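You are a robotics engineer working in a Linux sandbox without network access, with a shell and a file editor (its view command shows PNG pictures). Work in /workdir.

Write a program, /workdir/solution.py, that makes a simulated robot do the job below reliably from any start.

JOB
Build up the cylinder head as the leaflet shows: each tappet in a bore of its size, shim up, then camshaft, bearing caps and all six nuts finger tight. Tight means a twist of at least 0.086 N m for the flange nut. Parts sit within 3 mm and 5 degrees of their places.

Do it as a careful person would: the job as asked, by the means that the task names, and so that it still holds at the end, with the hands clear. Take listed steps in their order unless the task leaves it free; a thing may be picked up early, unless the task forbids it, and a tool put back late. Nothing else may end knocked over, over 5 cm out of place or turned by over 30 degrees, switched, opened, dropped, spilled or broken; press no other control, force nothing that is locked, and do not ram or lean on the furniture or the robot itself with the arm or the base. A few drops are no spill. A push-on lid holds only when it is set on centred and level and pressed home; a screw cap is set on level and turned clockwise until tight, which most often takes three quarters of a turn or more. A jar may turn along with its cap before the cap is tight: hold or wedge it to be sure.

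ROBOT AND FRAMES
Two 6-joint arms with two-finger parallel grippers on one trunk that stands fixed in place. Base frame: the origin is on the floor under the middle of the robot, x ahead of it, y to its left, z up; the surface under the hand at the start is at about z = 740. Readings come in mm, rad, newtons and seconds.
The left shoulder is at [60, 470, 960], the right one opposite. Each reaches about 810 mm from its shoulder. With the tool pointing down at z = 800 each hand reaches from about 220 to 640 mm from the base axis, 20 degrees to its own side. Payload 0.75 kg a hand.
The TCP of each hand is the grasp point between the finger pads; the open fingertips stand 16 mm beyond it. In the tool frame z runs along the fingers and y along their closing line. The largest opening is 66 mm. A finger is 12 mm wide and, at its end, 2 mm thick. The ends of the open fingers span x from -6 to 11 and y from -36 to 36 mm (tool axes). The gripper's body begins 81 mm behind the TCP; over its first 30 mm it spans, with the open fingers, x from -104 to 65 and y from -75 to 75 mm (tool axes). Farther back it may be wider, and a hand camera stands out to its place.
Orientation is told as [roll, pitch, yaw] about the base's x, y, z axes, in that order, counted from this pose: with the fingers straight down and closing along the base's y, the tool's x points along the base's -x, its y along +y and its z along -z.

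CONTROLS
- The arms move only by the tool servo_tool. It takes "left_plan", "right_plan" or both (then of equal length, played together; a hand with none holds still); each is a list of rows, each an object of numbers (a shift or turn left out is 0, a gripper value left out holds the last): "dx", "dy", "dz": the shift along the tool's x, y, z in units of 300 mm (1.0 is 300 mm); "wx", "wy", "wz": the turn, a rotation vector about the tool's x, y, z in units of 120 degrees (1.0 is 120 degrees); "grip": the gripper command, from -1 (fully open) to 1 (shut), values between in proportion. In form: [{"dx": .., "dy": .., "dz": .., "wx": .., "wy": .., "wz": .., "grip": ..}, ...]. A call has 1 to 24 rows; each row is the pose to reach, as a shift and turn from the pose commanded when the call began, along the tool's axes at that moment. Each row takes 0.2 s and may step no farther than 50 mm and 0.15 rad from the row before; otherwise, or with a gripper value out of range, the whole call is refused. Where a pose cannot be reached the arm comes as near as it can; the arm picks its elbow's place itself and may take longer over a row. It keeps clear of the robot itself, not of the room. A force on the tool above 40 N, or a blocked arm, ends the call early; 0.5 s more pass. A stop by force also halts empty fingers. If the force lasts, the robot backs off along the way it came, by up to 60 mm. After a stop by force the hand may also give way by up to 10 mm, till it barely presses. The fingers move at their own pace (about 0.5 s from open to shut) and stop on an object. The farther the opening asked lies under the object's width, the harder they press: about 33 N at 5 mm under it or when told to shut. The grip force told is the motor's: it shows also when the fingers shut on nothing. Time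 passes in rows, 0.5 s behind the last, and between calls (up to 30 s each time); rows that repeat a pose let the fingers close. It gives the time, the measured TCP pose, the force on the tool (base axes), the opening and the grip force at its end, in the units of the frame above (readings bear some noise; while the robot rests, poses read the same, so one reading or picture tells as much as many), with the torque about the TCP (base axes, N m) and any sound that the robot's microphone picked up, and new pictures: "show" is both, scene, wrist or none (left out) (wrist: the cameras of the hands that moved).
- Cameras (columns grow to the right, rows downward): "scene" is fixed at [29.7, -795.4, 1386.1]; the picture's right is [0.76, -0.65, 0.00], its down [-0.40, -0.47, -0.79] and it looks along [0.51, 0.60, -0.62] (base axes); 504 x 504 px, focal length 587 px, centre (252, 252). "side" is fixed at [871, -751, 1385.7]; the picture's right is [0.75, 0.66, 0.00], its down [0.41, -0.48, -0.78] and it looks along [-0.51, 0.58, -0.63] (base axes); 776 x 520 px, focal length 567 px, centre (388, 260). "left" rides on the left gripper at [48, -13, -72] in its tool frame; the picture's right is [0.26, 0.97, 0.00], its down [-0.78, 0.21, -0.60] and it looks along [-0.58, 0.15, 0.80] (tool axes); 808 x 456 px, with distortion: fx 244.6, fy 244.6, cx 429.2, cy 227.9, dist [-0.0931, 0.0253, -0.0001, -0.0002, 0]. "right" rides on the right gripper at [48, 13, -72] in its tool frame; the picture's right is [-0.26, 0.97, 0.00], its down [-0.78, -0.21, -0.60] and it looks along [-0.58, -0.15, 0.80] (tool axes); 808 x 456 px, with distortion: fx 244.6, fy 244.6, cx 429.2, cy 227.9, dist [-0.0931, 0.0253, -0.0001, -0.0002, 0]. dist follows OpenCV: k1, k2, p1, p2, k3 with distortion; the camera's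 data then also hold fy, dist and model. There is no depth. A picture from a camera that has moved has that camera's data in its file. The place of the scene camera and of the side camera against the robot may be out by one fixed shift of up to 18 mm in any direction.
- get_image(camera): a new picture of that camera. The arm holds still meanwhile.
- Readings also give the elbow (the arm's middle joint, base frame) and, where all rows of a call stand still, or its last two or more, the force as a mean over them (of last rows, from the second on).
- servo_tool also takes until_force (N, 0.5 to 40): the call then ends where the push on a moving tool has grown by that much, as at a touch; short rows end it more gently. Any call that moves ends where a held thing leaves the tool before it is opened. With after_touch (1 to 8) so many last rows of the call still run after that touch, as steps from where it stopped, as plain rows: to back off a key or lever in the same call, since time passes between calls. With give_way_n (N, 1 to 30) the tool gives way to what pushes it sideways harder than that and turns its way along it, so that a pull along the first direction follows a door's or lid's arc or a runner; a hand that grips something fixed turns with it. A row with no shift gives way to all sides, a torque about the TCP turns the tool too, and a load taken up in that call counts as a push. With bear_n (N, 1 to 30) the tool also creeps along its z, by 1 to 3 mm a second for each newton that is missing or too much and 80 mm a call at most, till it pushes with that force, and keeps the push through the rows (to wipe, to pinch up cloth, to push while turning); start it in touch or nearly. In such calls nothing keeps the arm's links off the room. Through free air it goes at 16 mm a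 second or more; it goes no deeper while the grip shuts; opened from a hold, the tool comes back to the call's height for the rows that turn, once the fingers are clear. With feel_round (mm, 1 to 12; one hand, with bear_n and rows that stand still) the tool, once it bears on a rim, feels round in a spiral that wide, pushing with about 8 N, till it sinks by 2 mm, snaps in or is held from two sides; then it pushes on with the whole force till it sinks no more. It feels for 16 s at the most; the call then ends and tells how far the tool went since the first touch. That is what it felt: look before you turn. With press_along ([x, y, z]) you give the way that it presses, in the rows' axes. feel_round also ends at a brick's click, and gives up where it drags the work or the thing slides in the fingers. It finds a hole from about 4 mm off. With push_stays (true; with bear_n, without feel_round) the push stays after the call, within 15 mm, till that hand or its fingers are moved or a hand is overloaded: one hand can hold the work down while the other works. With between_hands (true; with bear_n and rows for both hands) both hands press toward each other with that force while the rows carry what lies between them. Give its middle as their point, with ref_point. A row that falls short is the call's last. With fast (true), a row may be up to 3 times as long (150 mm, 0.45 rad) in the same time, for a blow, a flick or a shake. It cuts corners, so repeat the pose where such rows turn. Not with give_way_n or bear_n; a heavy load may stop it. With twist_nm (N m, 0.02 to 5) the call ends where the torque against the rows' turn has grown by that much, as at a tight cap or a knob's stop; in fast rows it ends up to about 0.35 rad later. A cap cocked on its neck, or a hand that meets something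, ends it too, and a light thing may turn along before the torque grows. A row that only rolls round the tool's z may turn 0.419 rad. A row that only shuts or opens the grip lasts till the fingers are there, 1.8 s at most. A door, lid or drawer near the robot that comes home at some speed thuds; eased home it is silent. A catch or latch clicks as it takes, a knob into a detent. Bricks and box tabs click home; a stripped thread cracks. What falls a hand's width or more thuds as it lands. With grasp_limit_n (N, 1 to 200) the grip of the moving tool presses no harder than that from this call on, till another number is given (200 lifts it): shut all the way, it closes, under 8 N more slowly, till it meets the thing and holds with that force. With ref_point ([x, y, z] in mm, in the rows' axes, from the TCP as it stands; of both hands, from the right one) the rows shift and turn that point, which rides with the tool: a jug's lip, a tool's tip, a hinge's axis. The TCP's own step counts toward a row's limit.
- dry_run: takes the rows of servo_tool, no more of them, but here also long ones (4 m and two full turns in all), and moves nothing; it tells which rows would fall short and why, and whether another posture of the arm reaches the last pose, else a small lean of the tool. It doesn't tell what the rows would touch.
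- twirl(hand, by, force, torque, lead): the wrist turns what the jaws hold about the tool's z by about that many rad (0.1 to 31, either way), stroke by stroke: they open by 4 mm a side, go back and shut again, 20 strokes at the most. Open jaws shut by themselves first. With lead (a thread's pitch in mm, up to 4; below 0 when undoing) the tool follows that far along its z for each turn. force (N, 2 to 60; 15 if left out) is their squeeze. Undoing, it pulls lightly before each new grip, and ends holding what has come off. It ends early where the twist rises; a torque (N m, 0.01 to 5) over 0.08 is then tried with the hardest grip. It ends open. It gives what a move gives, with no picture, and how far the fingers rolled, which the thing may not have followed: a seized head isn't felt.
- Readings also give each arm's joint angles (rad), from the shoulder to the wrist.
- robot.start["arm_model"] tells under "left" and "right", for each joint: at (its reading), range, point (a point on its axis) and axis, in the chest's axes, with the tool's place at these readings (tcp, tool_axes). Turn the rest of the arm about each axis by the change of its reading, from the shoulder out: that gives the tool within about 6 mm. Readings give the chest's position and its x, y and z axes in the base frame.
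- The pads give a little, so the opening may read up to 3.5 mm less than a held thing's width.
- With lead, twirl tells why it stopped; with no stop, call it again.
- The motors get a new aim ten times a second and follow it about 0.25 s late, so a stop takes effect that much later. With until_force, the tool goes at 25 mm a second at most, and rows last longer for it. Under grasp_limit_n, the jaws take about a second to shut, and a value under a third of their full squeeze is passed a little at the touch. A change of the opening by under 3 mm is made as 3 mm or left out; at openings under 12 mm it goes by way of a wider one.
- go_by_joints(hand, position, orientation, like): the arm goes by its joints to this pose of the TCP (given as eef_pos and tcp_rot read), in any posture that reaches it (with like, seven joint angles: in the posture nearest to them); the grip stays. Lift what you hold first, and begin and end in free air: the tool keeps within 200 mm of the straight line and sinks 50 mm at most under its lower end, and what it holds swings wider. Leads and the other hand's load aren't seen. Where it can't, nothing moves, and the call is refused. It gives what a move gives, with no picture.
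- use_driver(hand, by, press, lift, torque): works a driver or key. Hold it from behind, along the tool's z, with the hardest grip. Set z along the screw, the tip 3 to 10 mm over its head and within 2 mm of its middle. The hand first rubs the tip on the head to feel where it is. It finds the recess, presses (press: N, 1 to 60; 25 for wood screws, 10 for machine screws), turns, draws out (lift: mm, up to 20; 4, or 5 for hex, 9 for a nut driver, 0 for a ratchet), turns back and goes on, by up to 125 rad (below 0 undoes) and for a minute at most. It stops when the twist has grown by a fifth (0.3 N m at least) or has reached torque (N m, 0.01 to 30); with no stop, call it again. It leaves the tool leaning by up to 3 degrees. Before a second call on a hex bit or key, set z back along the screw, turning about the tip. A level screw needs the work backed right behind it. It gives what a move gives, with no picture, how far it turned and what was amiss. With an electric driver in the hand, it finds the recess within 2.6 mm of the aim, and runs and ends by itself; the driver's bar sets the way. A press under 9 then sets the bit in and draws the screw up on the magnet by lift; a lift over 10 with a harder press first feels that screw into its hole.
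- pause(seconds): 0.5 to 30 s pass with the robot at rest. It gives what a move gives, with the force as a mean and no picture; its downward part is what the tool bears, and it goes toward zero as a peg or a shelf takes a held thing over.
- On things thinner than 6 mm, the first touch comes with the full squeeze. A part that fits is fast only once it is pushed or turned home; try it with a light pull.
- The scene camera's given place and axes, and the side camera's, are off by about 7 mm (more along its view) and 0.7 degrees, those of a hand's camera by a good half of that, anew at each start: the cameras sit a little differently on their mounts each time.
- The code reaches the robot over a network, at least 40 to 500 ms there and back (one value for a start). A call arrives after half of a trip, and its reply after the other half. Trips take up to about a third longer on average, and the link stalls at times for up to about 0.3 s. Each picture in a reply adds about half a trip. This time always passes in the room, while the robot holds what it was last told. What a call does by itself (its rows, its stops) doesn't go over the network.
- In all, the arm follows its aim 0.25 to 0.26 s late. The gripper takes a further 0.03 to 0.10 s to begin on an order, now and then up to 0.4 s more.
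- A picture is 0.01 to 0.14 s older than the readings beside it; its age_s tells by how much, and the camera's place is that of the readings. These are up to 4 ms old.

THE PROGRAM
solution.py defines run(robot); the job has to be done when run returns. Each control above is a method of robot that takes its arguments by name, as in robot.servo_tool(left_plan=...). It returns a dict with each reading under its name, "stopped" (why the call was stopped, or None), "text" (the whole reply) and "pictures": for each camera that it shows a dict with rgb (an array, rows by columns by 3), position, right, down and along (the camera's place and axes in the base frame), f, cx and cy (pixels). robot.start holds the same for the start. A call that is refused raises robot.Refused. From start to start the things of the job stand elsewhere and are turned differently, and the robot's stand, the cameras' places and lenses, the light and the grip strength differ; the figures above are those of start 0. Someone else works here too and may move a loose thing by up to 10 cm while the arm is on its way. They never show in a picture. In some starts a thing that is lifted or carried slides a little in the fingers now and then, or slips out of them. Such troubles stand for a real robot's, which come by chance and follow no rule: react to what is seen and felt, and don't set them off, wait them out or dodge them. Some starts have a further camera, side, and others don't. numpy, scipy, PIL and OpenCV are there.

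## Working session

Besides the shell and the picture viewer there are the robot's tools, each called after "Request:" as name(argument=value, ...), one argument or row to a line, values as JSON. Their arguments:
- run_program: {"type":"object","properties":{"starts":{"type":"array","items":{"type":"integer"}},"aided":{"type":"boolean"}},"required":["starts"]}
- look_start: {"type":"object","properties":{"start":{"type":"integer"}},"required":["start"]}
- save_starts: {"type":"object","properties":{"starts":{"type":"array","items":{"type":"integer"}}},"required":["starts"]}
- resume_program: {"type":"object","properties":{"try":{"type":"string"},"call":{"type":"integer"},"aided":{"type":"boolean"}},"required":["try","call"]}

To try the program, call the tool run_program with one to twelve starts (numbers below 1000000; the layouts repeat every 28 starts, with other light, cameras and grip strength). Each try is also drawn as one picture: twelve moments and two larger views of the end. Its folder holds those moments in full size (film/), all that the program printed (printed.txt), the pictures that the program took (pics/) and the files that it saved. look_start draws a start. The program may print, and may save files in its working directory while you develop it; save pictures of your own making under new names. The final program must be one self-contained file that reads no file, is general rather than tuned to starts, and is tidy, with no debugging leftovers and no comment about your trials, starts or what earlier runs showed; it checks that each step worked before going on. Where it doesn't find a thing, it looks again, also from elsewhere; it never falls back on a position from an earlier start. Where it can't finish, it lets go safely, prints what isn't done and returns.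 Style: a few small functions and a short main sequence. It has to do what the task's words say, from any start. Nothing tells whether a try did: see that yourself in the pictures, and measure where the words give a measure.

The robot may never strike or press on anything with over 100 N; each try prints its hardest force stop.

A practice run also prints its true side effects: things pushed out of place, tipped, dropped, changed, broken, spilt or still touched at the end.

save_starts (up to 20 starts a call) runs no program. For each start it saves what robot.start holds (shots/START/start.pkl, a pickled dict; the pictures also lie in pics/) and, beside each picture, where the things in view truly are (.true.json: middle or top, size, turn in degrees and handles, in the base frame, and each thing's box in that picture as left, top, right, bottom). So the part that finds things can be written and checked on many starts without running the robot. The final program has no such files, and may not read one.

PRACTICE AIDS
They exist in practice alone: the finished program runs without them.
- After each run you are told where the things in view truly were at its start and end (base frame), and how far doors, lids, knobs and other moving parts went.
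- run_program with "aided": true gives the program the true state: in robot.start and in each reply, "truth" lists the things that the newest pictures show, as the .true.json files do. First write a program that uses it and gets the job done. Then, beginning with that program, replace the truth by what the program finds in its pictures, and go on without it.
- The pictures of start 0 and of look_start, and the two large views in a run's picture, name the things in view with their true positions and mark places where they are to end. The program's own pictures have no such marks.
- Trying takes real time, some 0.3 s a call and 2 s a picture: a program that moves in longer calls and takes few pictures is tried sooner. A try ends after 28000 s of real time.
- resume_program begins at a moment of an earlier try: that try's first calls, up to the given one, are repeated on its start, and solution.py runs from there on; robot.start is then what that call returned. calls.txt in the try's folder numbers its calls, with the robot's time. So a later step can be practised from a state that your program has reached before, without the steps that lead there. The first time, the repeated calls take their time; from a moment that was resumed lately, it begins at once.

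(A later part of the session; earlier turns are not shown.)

```bash
cd /workdir && wc -l src/*.py && cat src/7_job.py
```

```text
  112 src/1_geometry.py
  292 src/2_shapes.py
  202 src/3_vision.py
  316 src/4_arm.py
  107 src/5_parts.py
  260 src/6_plan.py
  491 src/7_job.py
 1780 total

# ---------------------------------------------------------------- the job

BENCH_MIDDLE = np.array([500.0, -40.0, DECK])
CAMSHAFT_WEIGHT, THREAD_PITCH, THREAD_RUN = 13.0, 1.25, 8.0


def find_head(view, centre, span, yaws):
    frames = [upright(centre, yaw) for yaw in yaws]
    match = sweep(view, HEAD, frames, span, 6, [0.1, 0.1, 0.1, 40, 40, 40], 4)[0]
    trace("find_head", match[:2], match.frame[:3, 3]) #D
    return match.frame if match.share > 0.5 and match.count > 120 else None


def find_camshaft(view, frames):
    """Sweeps for the camshaft; as its lobes repeat, one way of lining them up has to match clearly best."""
    shifts = [shift(along * X) for along in (-52, -40, -12, 0, 12, 40, 52)]
    turns = [turn(roll * DEG * X) for roll in range(0, 360, 20)]
    repeats = [shift(92 * step * X) @ turn(120 * step * DEG * X) @ spin for step in (-1, 0, 1) for spin in spins(2)]
    first = sweep(view, CAMSHAFT.shape, frames, 270, 6, STANDING, 12)[0]
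    for moves in (shifts, turns, repeats, turns, repeats):
        if first.count < 55:
            return []
        matches = [fit([(view, CAMSHAFT.shape)], first.frame @ move, [0.3, 0.1, 0.1, 8, 8, 8]) for move in moves]
        *_, second, first = sorted(matches, key=lambda match: match.evidence)
    return [first] if first.evidence > second.evidence + 6 else []


def calibrate_arm(arm, arms, gauge):
    """Finds the head, and learns from several sights of it how the arm's readings err."""
    for along in (0, 120, -120):
        arm.swing(arm.vantage(BENCH_MIDDLE + along * Y, 330))
        seen = find_head(arm.view(), BENCH_MIDDLE + along * Y, 200, np.arange(66, 115, 6) * DEG)
        if seen is not None:
            break
    else:
        raise Trouble("the cylinder head was not found")
    gauge = gauge or Gauge(arms, upright([*seen[:2, 3], DECK], heading(seen)))
    gauge.add(arm, seen)
    for along, distance, *angles in ((0, 230, 45, 0, 0), (60, 200, 35, 35, 0), (-60, 200, 35, -35, 0),
                                     (60, 210, 5, 0, 50), (-60, 210, 5, 0, -50)):
        arm.swing(arm.vantage(carried(gauge.head, [along, 0, 30]), distance, *np.radians(angles)))
        seen = find_head(arm.view(), gauge.head[:3, 3], 24, [heading(gauge.head)])
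        if seen is not None:
            trace("before", deviation(gauge.head, seen)) #D
            gauge.add(arm, seen)
    trace("offsets", np.degrees(arm.offsets), gauge.head[:3, 3], np.degrees(heading(gauge.head))) #D
    arm.swing(arm.parking)
    return gauge


class Job:
    def __init__(self, robot):
        self.arms = Arm(robot, "left"), Arm(robot, "right")
        self.scene, self.last_seen = Scene(self.arms, upright(BENCH_MIDDLE, 90 * DEG)), {}
        self.lost, self.empty_spots, self.swerves = set(), [], itertools.cycle((0, 0.6, -0.6))
        self.drift = np.eye(4)

    def calibrate(self):
        gauge = None
        for arm in self.arms:
            arm.jump(arm.parking)
            arm.find_mount()
        for arm in self.arms:
            gauge = calibrate_arm(arm, self.arms, gauge)
        self.scene.head = gauge.head
        beside = [330, 60, -60], [330, 20, -60], [20, 165, -60], [-330, 0, -60], [-330, 60, -60]
        self.last_seen = {kind.name: carried(gauge.head, offset) for kind, offset in zip(KINDS, beside)}

    # ------------------------------------------------------------ moving

    def park(self, arm):
        if length(arm.tool[:3, 3] - arm.parking[:3, 3]) > 60:
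            self.cross(arm, arm.parking)

    def travel(self, arm, tool):
        self.park(self.arms[arm is self.arms[0]])
        self.drift = np.eye(4)
        self.cross(arm, tool)

    def cross(self, arm, tool):
        """Rises as far as the things on the way need, swings across and comes down to the pose."""
        reach = EASY_REACH if arm.weight else FULL_REACH
        for height in range(780, 1060, 20):
            start, end = (arm.drawn_in(raised(end, max(height - end[2, 3], 0)), reach) for end in (arm.tool, tool))
            if self.scene.leeway(arm, [arm.motors_for(start), *arm.arc(start, end)]) > 18:
                break
        trace("cross", arm.side, height, tool[:3, 3], level=1) #D
        if height > arm.tool[2, 3]:
            arm.slide(start, 12)
        arm.swing(end)
        if height > tool[2, 3]:
            arm.slide(tool, 10)

    def recover(self):
        """Gets the arms going again after a stop, and notes a part that has left the fingers."""
        stopped = any(arm.astray for arm in self.arms)
        for arm in self.arms:
            if arm.load and arm.opening < arm.hold.width - 6:
                self.forget(arm.load)
                arm.load, arm.weight = None, 0.0
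            if arm.astray:
                arm.slide(raised(arm.tool, 40 + arm.weight), 8)
            if stopped:
                with contextlib.suppress(Trouble):
                    arm.jump(arm.drawn_in(arm.tool, EASY_REACH))

    # ------------------------------------------------------------ looking

    def look(self, arm):
        view = arm.view()
        view.blinds += self.scene.things()
        return view

    def forget(self, part):
        trace("LOST", part.kind.name, part.frame[:3, 3], versus(part)) #D
        self.scene.parts.remove(part)
        self.lost.add(part.kind.name)
        if not part.doubtful:
            self.last_seen[part.kind.name] = part.middle

    def sightings(self, view, kind, centre, span):
        """The matches for parts of a sort round this point, the best first; a part that was lost may lie in any way."""
        lost, levels, matches = kind.name in self.lost, [BENCH + 2], []
        if lost and HEAD.distance(carried(inverse(self.scene.head), [*centre, DECK])) < span:
            levels += [DECK, DECK + kind.aim + next(seat.frame[2, 3] for seat in SEATS if seat.kind is kind)]
        for lying, level in itertools.product(kind.rests if lost or kind is CAMSHAFT else kind.rests[:1], levels):
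            poses = [upright([*centre, level], yaw) @ lying.frame for yaw in lying.yaws]
            for frames in np.array_split(poses, len(poses) if span < 50 else 1):
                if kind is CAMSHAFT:
                    matches += find_camshaft(view, frames)
                    continue
                tries = max(12 * len(frames) // len(poses), 2)
                found = sweep(view, kind.shape, frames, span, lying.step, FALLEN if lost else STANDING, tries)
                matches += [match for match in found if abs(match.frame[2, 3] - frames[0, 2, 3]) < 18]
        return sorted(matches, key=lambda match: -match.grade)

    def candidates(self, view, kind, centre, span):
        """The matches that may show a part not known yet, each with that part."""
        eye = view.camera[:3, 3]
        for match in self.sightings(view, kind, centre, span):
            part = Part(kind, match.frame, kind.name in self.lost)
            self.scene.settle(part, eye)
            ray = unit(part.middle - eye)
            known = any(length(np.cross(other.middle - eye, ray)) < 12 for other in self.scene.parts)
            hanging = self.scene.top_under(part.middle) < DECK - 20 < part.middle[2]
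            faint = match.grade < kind.faint and (kind is CAP or part.doubtful)
            pale = kind is NUT and part.doubtful and not view.is_warm(kind.shape, part.frame)
            if not (known or hanging or faint or pale):
                yield match, part

    def survey(self, view, centre):
        """Adds the parts that stand round this point and are not known yet."""
        for kind in filter(self.scene.missing, KINDS):
            doubtful = kind.name in self.lost and kind is not CAMSHAFT
            share, count = (0.53, 140) if kind is CAMSHAFT else (0.55, 35) if doubtful else (0.7, 44)
            for match, part in self.candidates(view, kind, centre, 150):
                failures = sum(length(part.middle - spot) < 15 for spot in self.empty_spots)
                if match.share > share + 0.07 * failures and match.count > count and self.scene.missing(kind):
                    trace("found", kind.name, match[:2], match.grade, part.middle, np.degrees(lean(part.frame)), versus(part)) #D
                    self.scene.add(part)
                    if doubtful:
                        self.identify(part)
                        break

    def close_up(self, part):
        """Brings a hand's camera as near to a part as there is room for, each time from another side."""
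        arm, swerve = self.arms[int(part.middle[1] < 0)], next(self.swerves)
        for distance in range(120, 300, 15):
            tool = arm.vantage(part.middle, distance, 15 * DEG, swerve)
            if self.scene.clearance(tool[None], gripper_points(0, 66), None, 20)[0] > 15:
                break
        self.travel(arm, tool)
        arm.grip(66)
        return arm

    def identify(self, part):
        """Finds from close by how a part lies that fell or was turned over, and whether it is there at all."""
        arm = self.close_up(part)
        self.forget(part)
        view = self.look(arm)
        for match, found in self.candidates(view, part.kind, part.middle[:2], 36):
            if match.share > 0.58 and match.count > 40:
                trace("IDENTIFIED", match[:2], match.grade, found.middle, np.degrees(lean(found.frame)), versus(found)) #D
                keep("identify", view, arm, self, part=part, match=match) #D
                self.empty_spots = [spot for spot in self.empty_spots if length(spot - found.middle) > 15]
                return self.scene.add(found)
        trace("NOT IDENTIFIED") #D
        keep("identify", view, arm, self, part=part) #D
        self.empty_spots.append(part.middle)

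    def find_bare_spot(self, arm):
        """Looks for free bench where this arm moves with most ease."""
        self.travel(arm, arm.vantage(arm.handiest - 40 * X, 290, 0))
        spots = arm.handiest + np.mgrid[-80:101:20, -160:161:20, :1].reshape(3, -1).T
        self.scene.bare_spots[arm.side] = nearest(filter(self.look(arm).is_bare, spots), arm.handiest)[:1]
        trace("BARE", self.scene.bare_spots[arm.side]) #D

    def search(self, kind, views):
        """Looks over the bench, from where the parts of this sort are likeliest, until all are known."""
        offsets = [(0, 0)] * 2 + sorted(itertools.product(range(-330, 331, 110), range(-900, 901, 180)), key=length)
        centres = [centre for centre in self.last_seen[kind.name][:2] + offsets
                   if 200 < centre[0] < self.scene.head[0, 3] + 230 and abs(centre[1]) < 620]
        for centre in (2 * centres)[:views]:
            if not self.scene.missing(kind):
                return
            arm, swerve = self.arms[int(centre[1] < 0)], next(self.swerves) * (kind is not CAMSHAFT)
            self.travel(arm, arm.vantage(np.r_[centre, BENCH + 15], 255, 10 * DEG, swerve))
            if arm.opening < 60:
                arm.grip(66)
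            view = self.look(arm)
            keep("survey", view, arm, self, centre=centre) #D
            self.survey(view, centre)

    def locate(self, arm, part, first=False, needed=True):
        """Finds a loose part again, close to where it was last seen; the first look also tells how it is tipped."""
        view, before = self.look(arm), part.frame
        view.at_hand = True
        doubts = (part.spread(STANDING), part.rollings) if first else (STANDING,)
        match = refind(view, part.kind.shape, [part.frame], *doubts)
        trace("locate", match[:2], deviation(part.frame, match.frame)) #D
        keep("locate", view, arm, self, part=part, match=match) #D
        if match.share > (0.3 if part.kind is CAMSHAFT else 0.45) and match.count > 15:
            part.frame = match.frame
        elif needed:
            self.forget(part)
            self.empty_spots.append(part.middle)
            raise Trouble(f"the {part.kind.name} is not where it was")
        if apart(before, part.frame)[0] > (25 if part.fallen else 10) * DEG:
            raise Surprise(f"the {part.kind.name} has turned")

    def find_drift(self, view):
        """Notes the small motion from where the head is known to be to where this picture has it."""
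        head = self.scene.head
        pivot = shift(carried(inverse(head), view.camera[:3, 3] + 100 * view.camera[:3, 2]))
        match = fit([(view, HEAD)], self.drift @ head, [0.01, 0.01, 0.01, 2, 2, 2], pivot=pivot)
        trace("head", match[:2], deviation(self.scene.head, match.frame)) #D
        if match.count > 40 and match.share > 0.4:
            self.drift = match.frame @ inverse(head)

    def find_load(self, arm, by_head):
        """Finds how the part lies in the fingers, and where the head is."""
        part, view = arm.load, self.look(arm)
        if by_head:
            self.find_drift(view)
        view.at_hand = True
        match = find_in_hand(view, part.kind.shape, part.frame, part.spread(IN_HAND), arm.grasp @ shift(PAD))
        trace("in hand", match[:2], deviation(arm.hold.tool @ shift(PAD), inverse(match.frame) @ arm.tool @ shift(PAD)), "w", arm.opening, "lean", np.degrees(lean(match.frame)), versus(part)) #D
        keep("hand", view, arm, self, part=part, match=match) #D
        if match.share > 0.3 and match.count > 30 and not part.rolled:
            part.frame, arm.grasp = match.frame, inverse(match.frame) @ arm.tool

    def check_load(self, arm, by_head=False):
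        """A part that has slid in the fingers needs a new plan."""
        self.find_load(arm, by_head)
        if np.any(apart(arm.hold.tool @ shift(PAD), arm.grasp @ shift(PAD)) > [7 * DEG, 4]):
            arm.hold = arm.hold._replace(tool=arm.grasp)
            raise Surprise(f"the {arm.load.kind.name} has slid in the fingers")

    def inspect(self, arm, part, home):
        """Finds a part that was let go; gives how far over its home it sits, or infinity if it is not in line."""
        view = self.look(arm)
        self.find_drift(view)
        match = refind(view, part.kind.shape, [part.frame, self.drift @ home], part.spread(SEATED), part.rollings)
        ray, aside = unit(match.frame[:3, 3] - view.camera[:3, 3]), (self.drift @ home - match.frame)[:2, 3]
        depth = np.clip(ray[:2] @ aside / (ray[:2] @ ray[:2] + 0.15), -4, 4) * (part.kind is NUT)
        part.frame = inverse(self.drift) @ shift(depth * ray) @ match.frame
        error = to_six(inverse(home) @ part.frame)
        trace("inspect", match[:2], error * [57, 57, 57, 1, 1, 1], versus(part)) #D
        keep("inspect", view, arm, self, part=part, match=match) #D
        if match.share < 0.3:
            self.forget(part)
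            raise Trouble(f"the {part.kind.name} is gone")
        in_line = length(error[3:5]) < 2.5 and length(error[:2]) < (14 if part.kind in (CAMSHAFT, NUT) else 5) * DEG
        return error[5] if in_line else np.inf

    # ------------------------------------------------------------ handling

    def reach_for(self, arm, part, hold):
        """Brings the open fingers round a part; gives by how much the pads miss their place on it."""
        above = backed(part.frame @ hold.tool, 45)
        arm.grip(self.scene.widest(above, hold.width, part, 28))
        self.travel(arm, above)
        with contextlib.suppress(Trouble):
            arm.jump(above)
        self.locate(arm, part, first=True)
        arm.grip(self.scene.widest(part.frame @ hold.tool, hold.width, part, 8 if part.fallen else 16))
        arm.slide(backed(part.frame @ hold.tool, 10))
        self.locate(arm, part)
        for _ in range(2):
            arm.centre(part.frame @ hold.tool, PAD, 1.0)
            arm.lower(part.frame @ hold.tool, PAD)
            arm.centre(raised(part.frame @ hold.tool, -1), PAD, 1.5)
            self.locate(arm, part, needed=False)
            error = to_six(shift(-PAD) @ inverse(arm.tool) @ part.frame @ hold.tool @ shift(PAD))
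            trace("grasp error", error * [57, 57, 57, 1, 1, 1], versus(part)) #D
            if length(error[3:]) < 3.5:
                return error
        raise Trouble(f"the fingers missed the {part.kind.name}")

    def take(self, arm, part, hold):
        part.frame = self.scene.choose_stop(arm, part, hold, [Stop(part.frame)]).frame
        error = self.reach_for(arm, part, hold)
        arm.grip(0, 3)
        trace("shut", arm.opening, hold.width) #D
        if not -3.5 < arm.opening - hold.width < 2.5:
            arm.let_go(hold.width + 8)
            raise Trouble(f"the fingers did not close on the {part.kind.name}")
        arm.grasp = hold.tool @ shift(PAD) @ inverse(from_six(error * [0, 1, 0, 1, 0, 1])) @ shift(-PAD)
        arm.load, arm.hold, part.rolled, part.doubtful = part, hold, part.fallen, False

    def lift(self, arm):
        arm.weight = CAMSHAFT_WEIGHT * (arm.load.kind is CAMSHAFT)
        for rise in (1, 35)[not arm.weight:]:
            arm.slide(raised(arm.tool, rise))
        self.check_load(arm)

    def put(self, arm, stop):
        """Sets the held part down at a stop and lets go; if it doesn't go in, it tries a little to each side."""
        part, by_head = arm.load, stop.frame[2, 3] > DECK - 25
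        leeway = part.kind.leeway if stop.guided else 10 if part.rolled else 5
        self.travel(arm, raised(stop.frame @ arm.grasp, stop.guided + 25))
        self.check_load(arm, by_head)
        across = unit((stop.frame @ arm.grasp)[:3, 1] * [1, 1, 0])
        for ahead, aside in ((0, 0), (1.8, 0.5), (-1.8, 0.5), (0, -1.3), (3.5, 0), (-3.5, 0)):
            frame = shift(ahead * np.cross(across, Z) + aside * across) @ stop.frame
            arm.slide(raised(self.drift @ frame @ arm.grasp, stop.guided + 8), 4)
            for within in (1.2, 0.6) if stop.guided else (1.2,):
                self.check_load(arm, by_head)
                tool, foot = self.drift @ frame @ arm.grasp, inverse(arm.grasp)[:3, 3]
                arm.centre(raised(tool, stop.guided + 3), foot, within)
            arm.lower(raised(tool, 0 if stop.guided else -2), foot, stop.guided)
            self.find_load(arm, by_head)
            trace("lowered", deviation(self.drift @ stop.frame, part.frame)) #D
            if part.frame[2, 3] - (self.drift @ frame)[2, 3] < leeway:
                return self.release(arm)
        raise Trouble(f"the {part.kind.name} would not go down")

    def roll(self, arm, stop):
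        """Turns the camshaft where it lies in its saddles."""
        axis = [*arm.load.frame[:2, 3], stop.frame[2, 3] - CAMSHAFT.aim]
        arm.slide(pose(stop.frame[:3, :3], axis) @ arm.grasp)
        self.release(arm)

    def press(self, part):
        """Pushes with shut fingers on a part that has jammed in its seat."""
        arm, tool = self.scene.plan_touch(part)
        arm.grip(0)
        self.travel(arm, raised(tool, 25))
        self.find_drift(self.look(arm))
        arm.slide(raised(self.drift @ tool, 6))
        arm.lower(raised(self.drift @ tool, -5), PAD)
        arm.slide(raised(arm.tool, 50))
        arm.grip(self.scene.widest(arm.tool, 0, part, 48))
        return arm

    def release(self, arm):
        arm.let_go(self.scene.widest(arm.tool, arm.opening + 1, arm.load))
        arm.slide(backed(arm.tool, 35))

    def transfer(self, part, seat, arm):
        """Makes the next move that brings a part nearer to its seat; an arm may hold it already."""
        if part.fallen and not (arm or part.moves):
            self.find_bare_spot(self.arms[int(part.middle[1] < 0)])
        route, bedded = self.scene.plan(part, seat, bool(arm)), self.scene.bedded(part)
        if not arm:
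            arm = route.arm
            if route.cost == np.inf:
                self.forget(part)
                raise Trouble(f"no way to bring the {part.kind.name} to its place")
            self.take(arm, part, route.hold)
            if not bedded:
                self.lift(arm)
        stop = self.scene.choose_stop(arm, part, arm.hold, route.stops + self.scene.dumps(arm))
        trace("STOP", "roll" if bedded and not arm.weight else "seat" if stop.guided else "relay", stop.frame[:3, 3], "lean", np.degrees(lean(stop.frame)), stop.short, "hand", 180 - np.degrees(lean(arm.tool)), 180 - np.degrees(lean(stop.frame @ arm.hold.tool))) #D
        if bedded and not arm.weight:
            self.roll(arm, stop)
        else:
            self.put(arm, stop)
        part.frame, part.moves = pose(stop.frame[:3, :3], part.frame[:3, 3]), part.moves + 1
        if stop.tips:
            self.identify(part)
        elif stop.guided and self.sits(arm, part, seat):
            part.seat = seat
        elif stop.guided and self.scene.jammed(part, seat) and self.sits(self.press(part), part, seat):
            part.seat = seat

    def sits(self, arm, part, seat):
        """Whether a part is down in its seat, or a nut on its thread; the camshaft is rolled true while a hand can."""
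        home = self.scene.home(part, seat)
        if self.inspect(arm, part, home) > (NUT.entry - 2 if part.kind is NUT else 2.5):
            return False
        if part.kind not in (CAMSHAFT, NUT):
            part.frame = home
        return not (part.kind is CAMSHAFT and apart(home, part.frame)[0] > 3.5 * DEG and part.moves < 5
                    and self.scene.route(part, self.scene.goals(seat, False)).cost < np.inf)

    def next_part(self, seat):
        """The loose part for this seat: the one that is on its way, or else the nearest; it may have dropped in."""
        self.search(seat.kind, 80)
        if self.scene.missing(seat.kind):
            raise Missing(f"a {seat.kind.name} is nowhere to be seen")
        where = (self.scene.head @ seat.frame)[:3, 3]
        loose = [part for part in self.scene.parts if part.kind is seat.kind and not part.seat]
        part = min(loose, key=lambda part: length(part.middle - where) + 1000 * (not part.moves))
        if not (part.moves or part.fallen) and length((part.frame[:3, 3] - where)[:2]) < 8:
            part.seat = seat if self.sits(self.close_up(part), part, seat) else None
        return part

    def fill(self, seat):
        """Moves parts until one sits in this seat, and tightens it if it is a nut."""
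        for _ in range(12):
            part = next((part for part in self.scene.parts if part.seat is seat), None)
            if part:
                return self.tighten(part) if part.kind is NUT else None
            arm = next((arm for arm in self.arms if arm.load), None)
            part = arm.load if arm else self.next_part(seat)
            if not part.seat:
                self.transfer(part, seat, arm)
        raise Trouble(f"the {seat.kind.name} does not sit right")

    def tighten(self, nut):
        """Runs a nut down in strokes of a sixth of a turn, until it stays and forces the fingers apart."""
        arm, hold, azimuth = self.scene.plan_strokes(nut)
        home = self.scene.home(nut, nut.seat)
        arm.grip(24)
        self.travel(arm, upright(nut.frame[:3, 3] + 28 * Z, azimuth - SIXTH / 2) @ hold.tool)
        height = np.clip(1.25 * self.inspect(arm, nut, home), 0, THREAD_RUN)
        foot, angle = upright((self.drift @ home)[:3, 3], azimuth), (azimuth - heading(nut.frame)) % SIXTH
        trace("TIGHTEN", arm.side, tilt_of(hold), np.degrees(azimuth), np.degrees(angle), float(height)) #D
        arm.slide(foot @ upright(height * Z, -angle) @ hold.tool, 4)
        arm.grip(0)
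        if height > 3:
            arm.follow(arm.stroke(raised(foot, height), hold.tool, angle, SIXTH))
        trim = 0.0
        for _ in range(60):
            tight = arm.ratchet(raised(foot, height + trim), hold.tool, height < (4 if arm.opening > 12.8 else 1.8))
            trim = np.clip(trim + ((foot @ hold.tool)[2, 3] + height - arm.tool[2, 3]) / 3, -3, 3)
            height = max(height - THREAD_PITCH / 6, 0)
            if tight:
                break
        arm.let_go(24)
        arm.slide(raised(arm.tool, 30))
        nut.frame = upright(foot[:3, 3], heading(arm.tool))
        if not (self.inspect(arm, nut, self.scene.home(nut, nut.seat)) < 3 and tight):
            raise Trouble("the flange nut is not tight")

    # ------------------------------------------------------------ persisting

    def persist(self, tries, step, *arguments):
        """Does a step, and begins it again when it goes wrong."""
        for left in reversed(range(tries)):
            try:
                self.recover()
                return step(*arguments)
            except Trouble as trouble:
                trace("TROUBLE", trouble) #D
                self.troubled(trouble) #D
                self.scene.snags += [arm.tool for arm in self.arms if not isinstance(trouble, Surprise)]
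                if isinstance(trouble, Missing) or not left:
                    raise

    def withdraw(self, arm):
        """Puts down what the hand still holds and takes it out of the way."""
        if arm.load:
            stops = [Stop(frame) for frame in self.scene.relays(arm.load)] + self.scene.dumps(arm)
            self.put(arm, self.scene.choose_stop(arm, arm.load, arm.hold, stops))
        arm.grip(min(arm.opening + 8, 66))
        self.park(arm)


def run(robot):
    robot = Spy(robot) #D
    job, undone = Job(robot), list(SEATS)
    try:
        job.persist(3, job.calibrate)
        for kind in KINDS:
            job.persist(3, job.search, kind, 8)
        for arm in job.arms:
            job.persist(3, job.find_bare_spot, arm)
        save(job, "found") #D
        for seat in SEATS:
            job.persist(24, job.fill, seat)
            del undone[0]
            save(job, "seat%d" % (15 - len(undone))) #D
    except Trouble as trouble:
        print(f"Stopped: {trouble}. Not done:", ", ".join(seat.kind.name for seat in undone))
    for arm in job.arms:
        with contextlib.suppress(Trouble):
            job.persist(3, job.withdraw, arm)
    trace("END", len(undone)) #D
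```

```bash
cd /workdir && cat src/6_plan.py src/5_parts.py
```

```text
# ---------------------------------------------------------------- planning

class Stop(namedtuple("Stop", "frame cost guided short tips", defaults=(0, 0, 0, False))):
    """A pose to let a part go in.

    guided: how far it has by then gone into its seat; short: how far over it the hand may begin to run out of room;
    tips: whether it will tip from there into another pose.
    """


Route = namedtuple("Route", "cost arm hold stops")


class Scene:
    """What is known of the bench, and which ways of moving a part it leaves free."""

    def __init__(self, arms, head):
        self.arms, self.head, self.cradle = arms, head, None
        self.parts, self.first_places, self.snags = [], [], []
        self.bare_spots = {arm.side: [] for arm in arms}

    def things(self, without=None):
        leaflet = self.head @ shift([0, -200, BENCH - DECK]) @ turn(32 * DEG * X)
        fixtures = [(HEAD, self.head), (BEAM, np.eye(4)), (LEAFLET, leaflet)]
        fixtures += [(CRADLE, self.cradle)] * (self.cradle is not None)
        return fixtures + [(part.kind.shape, part.frame) for part in self.parts if part is not without]

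    def add(self, part):
        """Notes a part; where it stood untouched is a place to put one down, and the camshaft shows its cradle's."""
        self.parts.append(part)
        if not part.doubtful:
            self.first_places.append((part.kind, part.frame))
            if part.kind is CAMSHAFT and abs(part.frame[2, 3] - PLATE - 28) < 7:
                self.cradle = upright([*part.frame[:2, 3], PLATE], heading(part.frame))

    def missing(self, kind):
        return sum(seat.kind is kind for seat in SEATS) - sum(part.kind is kind for part in self.parts)

    def top_under(self, point):
        """The height of the deck, the cradle's plate or the bench, whichever lies under this point."""
        return max((frame[2, 3] for shape, frame in self.things() if shape in (HEAD, CRADLE)
                    and np.all(np.abs(carried(inverse(frame), point))[:2] < shape.high[:2])), default=BENCH)

    def settle(self, part, eye):
        """Brings a cap or nut that seems sunk in a top up to it, along the line of sight."""
        shape, ray = part.kind.shape, eye - part.middle
        sunk = self.top_under(part.middle) + min(shape.high - shape.low) / 2 - part.middle[2]
        if part.kind in (CAP, NUT) and 0 < sunk < 18:
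            part.frame = shift(sunk * ray / ray[2]) @ part.frame

    def gaps(self, spots, without, enough):
        """How far each spot lies from anything, up to what is enough."""
        gaps = np.minimum(spots[:, 2] - BENCH + 1, enough)
        for shape, frame in self.things(without):
            corners, near = carried(frame, shape.skin), np.arange(len(spots))
            for axis in (2, 1, 0):
                values = spots[near, axis]
                near = near[(values > corners[:, axis].min() - enough) & (values < corners[:, axis].max() + enough)]
            if len(near):
                gaps[near] = np.minimum(gaps[near], shape.distance(carried(inverse(frame), spots[near])))
        return gaps

    def clearance(self, tools, points, without, enough):
        """For each pose, how near these points of the tool come to anything; the hand's body gets a margin."""
        margins = np.clip(-points[:, 2] / 8 - 4, 0, 12)
        cells, cell = np.unique(20 * np.round(points / 20), axis=0, return_inverse=True)
        rough = self.gaps(carried(tools, cells).reshape(-1, 3), without, enough + 30).reshape(len(tools), -1)
        gaps = rough[:, cell.ravel()] - length(points - cells[cell.ravel()]) - margins
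        tool, point = np.nonzero(gaps < enough)
        spots = np.einsum("nij,nj->ni", tools[tool, :3, :3], points[point]) + tools[tool, :3, 3]
        gaps[tool, point] = self.gaps(spots, without, enough + 12) - margins[point]
        return np.minimum(gaps.min(1), enough)

    def leeway(self, arm, path):
        """How near the hand and its load come to anything on the way through these motor angles."""
        points = gripper_points(arm.opening, arm.opening)
        if arm.load:
            points = np.r_[points, carried(inverse(arm.grasp), arm.load.kind.shape.skin)]
        tools = np.array([links(arm.shoulder, motors + arm.offsets)[-1] for motors in path])
        return self.clearance(tools, points, arm.load, 20).min()

    def widest(self, tool, width, part, most=16):
        """How far the fingers may open round a part."""
        return next((opening for opening in np.minimum(width + np.arange(most, 7, -4), 66)
                     if self.clearance(tool[None], gripper_points(width, opening), part, 3)[0] > 1.5), width + 5)

    def effort(self, arm, tools, width, part, rise=40):
        """What it costs the arm to hold something that wide in each pose; a further move would cost 1."""
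        room = np.minimum(arm.room(tools), arm.room(raised(tools, rise)))
        steep = np.maximum(np.pi - lean(tools) - 50 * DEG, 0)
        strain = part.fallen * (np.pi - lean(tools)) ** 2 / 2
        if part.kind is CAMSHAFT:
            strain = 3 * np.maximum(arm.motors_for(tools)[:, 1] - 0.8, 0)
        for snag in self.snags:
            alike = (tools[:, :3, 1:3] * snag[:3, 1:3]).sum(1) ** 2 > 0.9
            strain += 0.4 * (length((tools[:, :3, 3] - snag[:3, 3]) / [20, 20, 70]) < 1) * alike[:, 0] * alike.sum(1)
        ease, fits = np.zeros(len(tools)), (room > 0) & (steep < 25 * DEG)
        if fits.any():
            gap = self.clearance(tools[fits], gripper_points(width, width + 5), part, 2.8)
            ease[fits] = np.minimum(room[fits] / 0.15, (gap - 0.3) / 2.5)
        return np.where(ease > 0, 3 * (1 - ease) ** 2 + np.maximum(0.6 - room, 0) / 3 + steep + strain, np.inf)

    def efforts(self, arm, part, hold, stops):
        """The effort of a hold on the part at each of these stops, for each of the part's spins."""
        frames = np.array([raised(stop.frame, stop.short) for stop in stops])
        tools = frames[:, None] @ part.kind.spins @ hold.tool
        skews, costs = np.abs(tools[..., 2, 1]) * part.fallen, np.full(tools.shape[:2], np.inf)
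        level = skews < [[0.6 if stop.frame is part.frame else 0.02] for stop in stops]
        if level.any():
            costs[level] = self.effort(arm, tools[level], hold.width, part) + skews[level]
        return costs

    def jammed(self, part, seat):
        """Whether a tappet or cap that is not down has at least entered its guide."""
        offset = carried(inverse(self.head @ seat.frame), part.frame[:3, 3])
        return part.kind not in (CAMSHAFT, NUT) and length(offset[:2]) < 3 and offset[2] < part.kind.entry - 2

    def bedded(self, part):
        """Whether this is the camshaft and it lies in its saddles, however it is rolled."""
        offset = carried(inverse(self.head), part.frame[:3, 3]) - SADDLE_TOP * Z
        return part.kind is CAMSHAFT and bool(np.all(np.abs(offset) < [2.5, 5, 9]))

    def heaves(self, arm, part, hold, stops):
        """What it costs that the shoulder would have to rise with the camshaft on the way to each stop."""
        if part.kind is not CAMSHAFT or self.bedded(part):
            return np.zeros(len(stops))
        lifts = arm.motors_for(np.array([part.frame] + [stop.frame for stop in stops]) @ hold.tool)[:, 1]
        return 60 * np.maximum(lifts[0] - lifts[1:], 0)

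    def home(self, part, seat):
        """Of the poses in which a part may sit in this seat, the nearest to its own."""
        homes = [self.head @ seat.frame @ way @ spin for way in seat.turns for spin in part.kind.spins]
        return min(homes, key=lambda home: apart(home, part.frame)[0])

    def goals(self, seat, cramped):
        """The stops at which a part may be let go at its seat; where it is cramped, also rolled or leaning."""
        frame, guided = raised(self.head @ seat.frame, seat.kind.aim), seat.kind.entry - seat.kind.aim
        shorts = [0] if seat.kind is NUT else [0, 2.5]
        ways = [(way, lean(way) + short / 6, short) for way in seat.turns for short in shorts]
        if cramped and seat.kind is CAMSHAFT:
            ways += [(way @ turn(roll * DEG * X), lean(way) + 0.8 + 1.5 * bool(roll) + abs(roll) / 25, 5)
                     for way in seat.turns for roll in range(-60, 60, 10)]
        elif cramped and seat.kind in (LARGE, SMALL):
            ways += [(upright(3 * Z, way * DEG) @ turn(tilt * DEG * Y), 0.6 + tilt ** 2 / 50, 1)
                     for tilt in (3, 6, 9) for way in range(30, 151, 30)]
        return [Stop(frame @ way, cost, guided - way[2, 3], short) for way, cost, short in ways]

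    def free(self, spots, part):
        """Those of the spots that no other loose part is near."""
        others = [other.middle for other in self.parts if other is not part and not other.seat]
        return [spot for spot in spots if all(length(spot - other) > 40 for other in others)]

    def relay_spots(self, part):
        """Where a small part can be stood: in its tray, on the deck or on the cradle."""
        spots = [frame[:3, 3] for kind, frame in self.first_places if kind is part.kind]
        if part.kind is not CAP:
            spots += [carried(self.head, [along, side, 0]) for along in (-126, -46, 46, 126) for side in (-33, 33)]
        if part.kind in (CAP, NUT) and self.cradle is not None:
            spots += [carried(self.cradle, along * X) for along in (-46, -23, 0)]
        return nearest(self.free(spots, part), part.middle)

    def landings(self, part):
        """Spots, each with a cost, where a small part can be taken again however it comes to lie."""
        trays = self.free([frame[:3, 3] for kind, frame in self.first_places if kind is not CAMSHAFT], part)
        landings = [(spot, 3) for spot in self.relay_spots(part)[:1] if part.kind in (LARGE, SMALL)]
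        for arm in self.arms:
            landings += [(spot, 0) for spot in self.free(self.bare_spots[arm.side], part)]
            landings += [(spot, 0.3) for spot in nearest(trays, arm.handiest)[:1]]
        return landings

    def relays(self, part):
        """Poses in which a part can be put down, to be taken again in another way."""
        if part.kind is CAMSHAFT:
            return [frame for kind, frame in self.first_places if kind is CAMSHAFT]
        yaws = np.radians(range(0, 360 // len(part.kind.spins), 10))
        return [upright(spot, yaw) for spot in self.relay_spots(part) for yaw in yaws]

    def rightings(self, part):
        """The stops at which a fallen part stands again or tips onto its foot, and those on the way there."""
        shape = part.kind.shape
        ways = [(raised(turn(20 * DEG * axis), half / 3), True) for axis, half in zip((Y, X), shape.high)]
        ways += [(lying.frame, False) for lying in part.kind.rests[2:]]
        ways = [(shift(carried(way, shape.middle) * [-1, -1, 0]) @ way, tips) for way, tips in ways]
        return [Stop(upright(spot, yaw * DEG) @ way, cost if tips else np.inf, tips=tips)
                for spot, cost in self.landings(part) for yaw in range(0, 360, 20) for way, tips in ways]

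    def dumps(self, arm):
        """The stops at which a hand can put down a small part, however it holds it."""
        stops = []
        for (spot, cost), tilt in itertools.product(self.landings(arm.load), (0, 25 * DEG)):
            frame = pointing(arm.bearing(spot), tilt) @ inverse(arm.hold.tool)
            skin = carried(frame, arm.load.kind.shape.skin)
            frame = shift(spot - [*skin.mean(0)[:2], skin[:, 2].min()]) @ frame
            stops += [Stop(raised(frame, height), cost + 8 + height, tips=True) for height in (0, 4, 12, 25)]
        return stops * (arm.load.kind is not CAMSHAFT)

    def route(self, part, stops):
        """The cheapest way over these stops: its cost, its first arm and hold, and what it costs from each stop on."""
        takes = list(itertools.product(self.arms, part.kind.rolls if part.fallen else part.kind.holds))
        efforts = np.array([self.efforts(arm, part, hold, [Stop(part.frame), *stops]).min(1) for arm, hold in takes])
        costs = finals = np.array([stop.cost for stop in stops], float)
        for _ in range(5):
            totals = efforts + (efforts[:, 1:] + costs).min(1, keepdims=True) + [[hold.cost + 1] for _, hold in takes]
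            costs = np.where(finals < np.inf, finals, totals[:, 1:].min(0))
        stops = [stop._replace(cost=cost) for stop, cost in zip(stops, costs)]
        firsts = [effort[0] + hold.cost + 1 + (effort[1:] + costs + self.heaves(arm, part, hold, stops)).min()
                  for effort, (arm, hold) in zip(efforts, takes)]
        return Route(min(firsts), *takes[np.argmin(firsts)], stops)

    def rescue(self, part):
        """The easiest way to get hold of a part that lies awkwardly, so as to put it down elsewhere."""
        flips = UPRIGHT, raised(OVER, part.kind.shape.high[2])
        holds = part.kind.rolls + [hold._replace(tool=flip @ hold.tool) for hold in part.kind.holds for flip in flips]
        return min((Route(self.efforts(arm, part, hold, [Stop(part.frame)]).min() + hold.cost, arm, hold, [])
                    for arm in self.arms for hold in holds), key=lambda route: route.cost)

    def plan(self, part, seat, thorough=False):
        """The route straight to the seat if that is easy, or else the best by way of relays."""
        self.settle(part, part.middle + Z)
        route = self.route(part, self.rightings(part) if part.fallen else self.goals(seat, False))
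        if not part.fallen and (thorough or route.cost > 2.2):
            relays = [Stop(frame, np.inf) for frame in self.relays(part) if thorough or part.kind is not CAMSHAFT]
            route = self.route(part, self.goals(seat, True) + relays)
        if route.cost == np.inf and part.kind is not CAMSHAFT:
            route = self.rescue(part)._replace(stops=route.stops)
        trace("PLAN", part.kind.name, part.frame[:3, 3], route.arm.side, float(route.cost), "tilt", tilt_of(route.hold), "FALLEN" * part.fallen) #D
        return route

    def choose_stop(self, arm, part, hold, stops):
        """Of these stops and their spins, the best for an arm that holds the part so."""
        costs = self.efforts(arm, part, hold, stops) + [[stop.cost] for stop in stops]
        costs += self.heaves(arm, part, hold, stops)[:, None]
        if costs.min() == np.inf:
            raise Trouble(f"no room for the hand with the {part.kind.name}")
        index, spin = np.unravel_index(costs.argmin(), costs.shape)
        return stops[index]._replace(frame=stops[index].frame @ part.kind.spins[spin])

    def plan_touch(self, part):
        """The arm, and its pose with the shut fingers just over the high side of a part."""
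        top = carried(part.frame, part.kind.shape.high[2] * Z + 7 * unit(part.frame[2, :3] * [1, 1, 0]))
        tools = np.concatenate([shift(top) @ spins(36) @ hold.tool for hold in pinches(0, 0)])
        costs = np.array([self.effort(arm, tools, 0, part) - lean(tools) for arm in self.arms])
        if costs.min() == np.inf:
            raise Trouble(f"the {part.kind.name} is out of reach")
        return self.arms[costs.min(1).argmin()], tools[costs.min(0).argmin()]

    def plan_strokes(self, nut):
        """The arm, the hold and the azimuth at which a clockwise sixth of a turn begins."""
        choices, frames = [], shift((self.head @ nut.seat.frame)[:3, 3]) @ spins(72)
        for arm, hold in itertools.product(self.arms, pinches(18, 4.2, SIXTH / 2, step=2.5)):
            tools = frames @ hold.tool
            efforts = [self.effort(arm, raised(tools, height), hold.width, nut, 0) for height in (0, NUT.aim)]
            costs = hold.cost + np.max([np.roll(efforts, back, 1) for back in range(13)], axis=(0, 1))
            choices.append((costs.min(), arm, hold, costs.argmin() * 5 * DEG))
        cost, *choice = min(choices, key=lambda choice: choice[0])
        trace("strokes cost", float(cost)) #D
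        if cost == np.inf:
            raise Trouble("no room to turn the nut")
        return choice

# ---------------------------------------------------------------- parts

PAD = np.array([3.0, 0.0, 13.0])
UPRIGHT, ON_SIDE, ON_END, OVER = np.eye(4), turn(90 * DEG * Y), turn(90 * DEG * X), turn(180 * DEG * X)

Hold = namedtuple("Hold", "tool width cost")
Rest = namedtuple("Rest", "frame yaws step")
Seat = namedtuple("Seat", "kind frame turns", defaults=[spins(1)])


class Kind(namedtuple("Kind", "name shape spins holds rolls rests faint entry aim leeway")):
    """A sort of part.

    spins: the turns that leave it as it is; holds: the ways to take it; rolls: more holds, to turn it over;
    rests: the ways it can lie, the usual one first; faint: the grade that other things reach in its place.
    The rest are heights over its seat: where it enters its guide, where it is to be let go, and by how much
    it may fall short of that.
    """


class Part:
    """A part; one that was found after a loss is doubtful until the fingers have closed on it."""

    def __init__(self, kind, frame, doubtful=False):
        self.kind, self.frame, self.doubtful = kind, frame, doubtful
        self.seat, self.moves, self.rolled = None, 0, False

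    @property
    def middle(self):
        return carried(self.frame, self.kind.shape.middle)

    @property
    def fallen(self):
        return self.rolled or self.kind is not CAMSHAFT and bool(lean(self.frame) > 35 * DEG)

    @property
    def rollings(self):
        """The poses into which it may have rolled, if it is the camshaft."""
        return [self.frame @ turn(roll * DEG * X) for roll in range(20, 360, 20) if self.kind is CAMSHAFT]

    def spread(self, usual):
        return LOOSE if self.kind is CAMSHAFT else FALLEN if usual is STANDING and lean(self.frame) > 4 * DEG else usual


def pinches(width, lowest, azimuth=0.0, middle=0.0, cost=0.0, step=5):
    """Holds from above at all tilts, with the fingertips that far over the part's foot."""
    holds = []
    for tilt in np.arange(-40, 71, step):
        tool = shift(middle) @ pointing(azimuth, tilt * DEG) @ shift(-PAD)
        tool = raised(tool, lowest - carried(tool, [[7.8, 0, FINGERTIP], [-1.5, 0, FINGERTIP]])[:, 2].min())
        holds.append(Hold(tool, width, cost + abs(tilt) / 200 + max(abs(tilt) - 20, 0) / 50))
    return holds


def rolls(width, point, closing, cost=0.0):
    """Holds on a point of a part from all round a closing line, which is the y of that pose."""
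    return [Hold(shift(point) @ closing @ pointing(0, tilt * DEG) @ shift(-PAD), width, cost)
            for tilt in range(0, 360, 10)]


def lobe_holds():
    """Holds on the lobe at the camshaft's balance point; with its nose slanting away from the hand it would slip."""
    holds = []
    for roll, azimuth, tilt in itertools.product(range(-180, 180, 10), (0, np.pi), range(-35, 36, 5)):
        askew = (roll + 30) * DEG
        ahead, behind = np.maximum(np.array([16.3, -16.3]) * np.cos(askew) + 7, 16.4)
        depth = np.clip(16.3 * np.sin(askew) + 2, 3.5, 7)
        lobe = shift(BORE_SIDE * X) @ turn(roll * DEG * X) @ shift([0, (ahead - behind) / 2, -depth])
        if not 0.4 < np.sin(askew) < 0.7:
            holds.append(Hold(lobe @ pointing(azimuth, tilt * DEG) @ shift(-PAD), ahead + behind,
                              abs(tilt) / 75 + abs(np.sin(2 * askew)) / 2.5))
    return holds


def rest(height, turned, yaws, step):
    """The part turned so and lifted till it just lies on a top; it is sought at these yaws, in steps of so many mm."""
    return Rest(shift(height * Z) @ turned, np.radians(yaws), step)


def tappet(name, radius):
    holds = pinches(2 * radius, 16) + pinches(2 * radius, 21, cost=0.6)
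    rests = [rest(0, UPRIGHT, [0], 3), rest(27, OVER, [0], 3), rest(radius, ON_SIDE, range(0, 360, 12), 3)]
    return Kind(name, tappet_shape(radius), spins(72), holds,
                rolls(2 * radius, 13.5 * Z, UPRIGHT) + rolls(27, 13.5 * Z, ON_END)[:1], rests, 4, BORE_DEPTH, 8, 3.5)


LARGE, SMALL = tappet("large tappet", 16.5), tappet("small tappet", 14)
CAMSHAFT = Kind("camshaft", camshaft_shape(), spins(1), lobe_holds(), [],
                [rest(height, UPRIGHT, range(0, 180, 4), 6) for height in (38, 21)], -np.inf, 14, 1.5, 10)
CAP = Kind("bearing cap", cap_shape(), spins(2),
           sum((pinches(15.8, 10, np.pi / 2, -back * Y, back / 100) for back in (0, 12, 24)), []),
           rolls(62, 10 * Z, UPRIGHT, 0.3) + rolls(15.8, [0, 20, 10], turn(90 * DEG * Z)),
           [rest(0, UPRIGHT, range(0, 180, 12), 3.5), rest(20, OVER, range(0, 180, 12), 3.5),
            rest(7.9, ON_SIDE, range(0, 360, 12), 3.5), rest(31.85, ON_END, range(0, 180, 15), 3.5)], 15, 32.4, 2, 26)
NUT = Kind("flange nut", nut_shape(), spins(6), pinches(13, 3.8, SIXTH / 2),
           rolls(13, 7 * Z, turn(SIXTH / 2 * Z)) + rolls(14, 7 * Z, UPRIGHT) + rolls(12, 6 * Z, ON_END)[:6],
           [rest(0, UPRIGHT, [0, 20, 40], 2), rest(12, OVER, [0], 2)]
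           + [rest(7.2, ON_SIDE @ spin, range(0, 360, 20), 2.5) for spin in spins(24)[:4]], 4.5, 12.4, 7, 4.5)
KINDS = LARGE, SMALL, CAMSHAFT, CAP, NUT

SEATS = ([Seat(LARGE, shift([saddle + BORE_SIDE, 0, -BORE_DEPTH])) for saddle in SADDLES]
         + [Seat(SMALL, shift([saddle - BORE_SIDE, 0, -BORE_DEPTH])) for saddle in SADDLES]
         + [Seat(CAMSHAFT, shift(SADDLE_TOP * Z), [turn(roll * DEG * X) for roll in (0, 120, -120)])]
         + [Seat(CAP, shift([saddle, 0, SADDLE_TOP])) for saddle in SADDLES]
         + [Seat(NUT, shift([saddle, way * STUD_SIDE, SADDLE_TOP + 20]), spins(36)[:6])
            for way in (-1, 1) for saddle in SADDLES])
```

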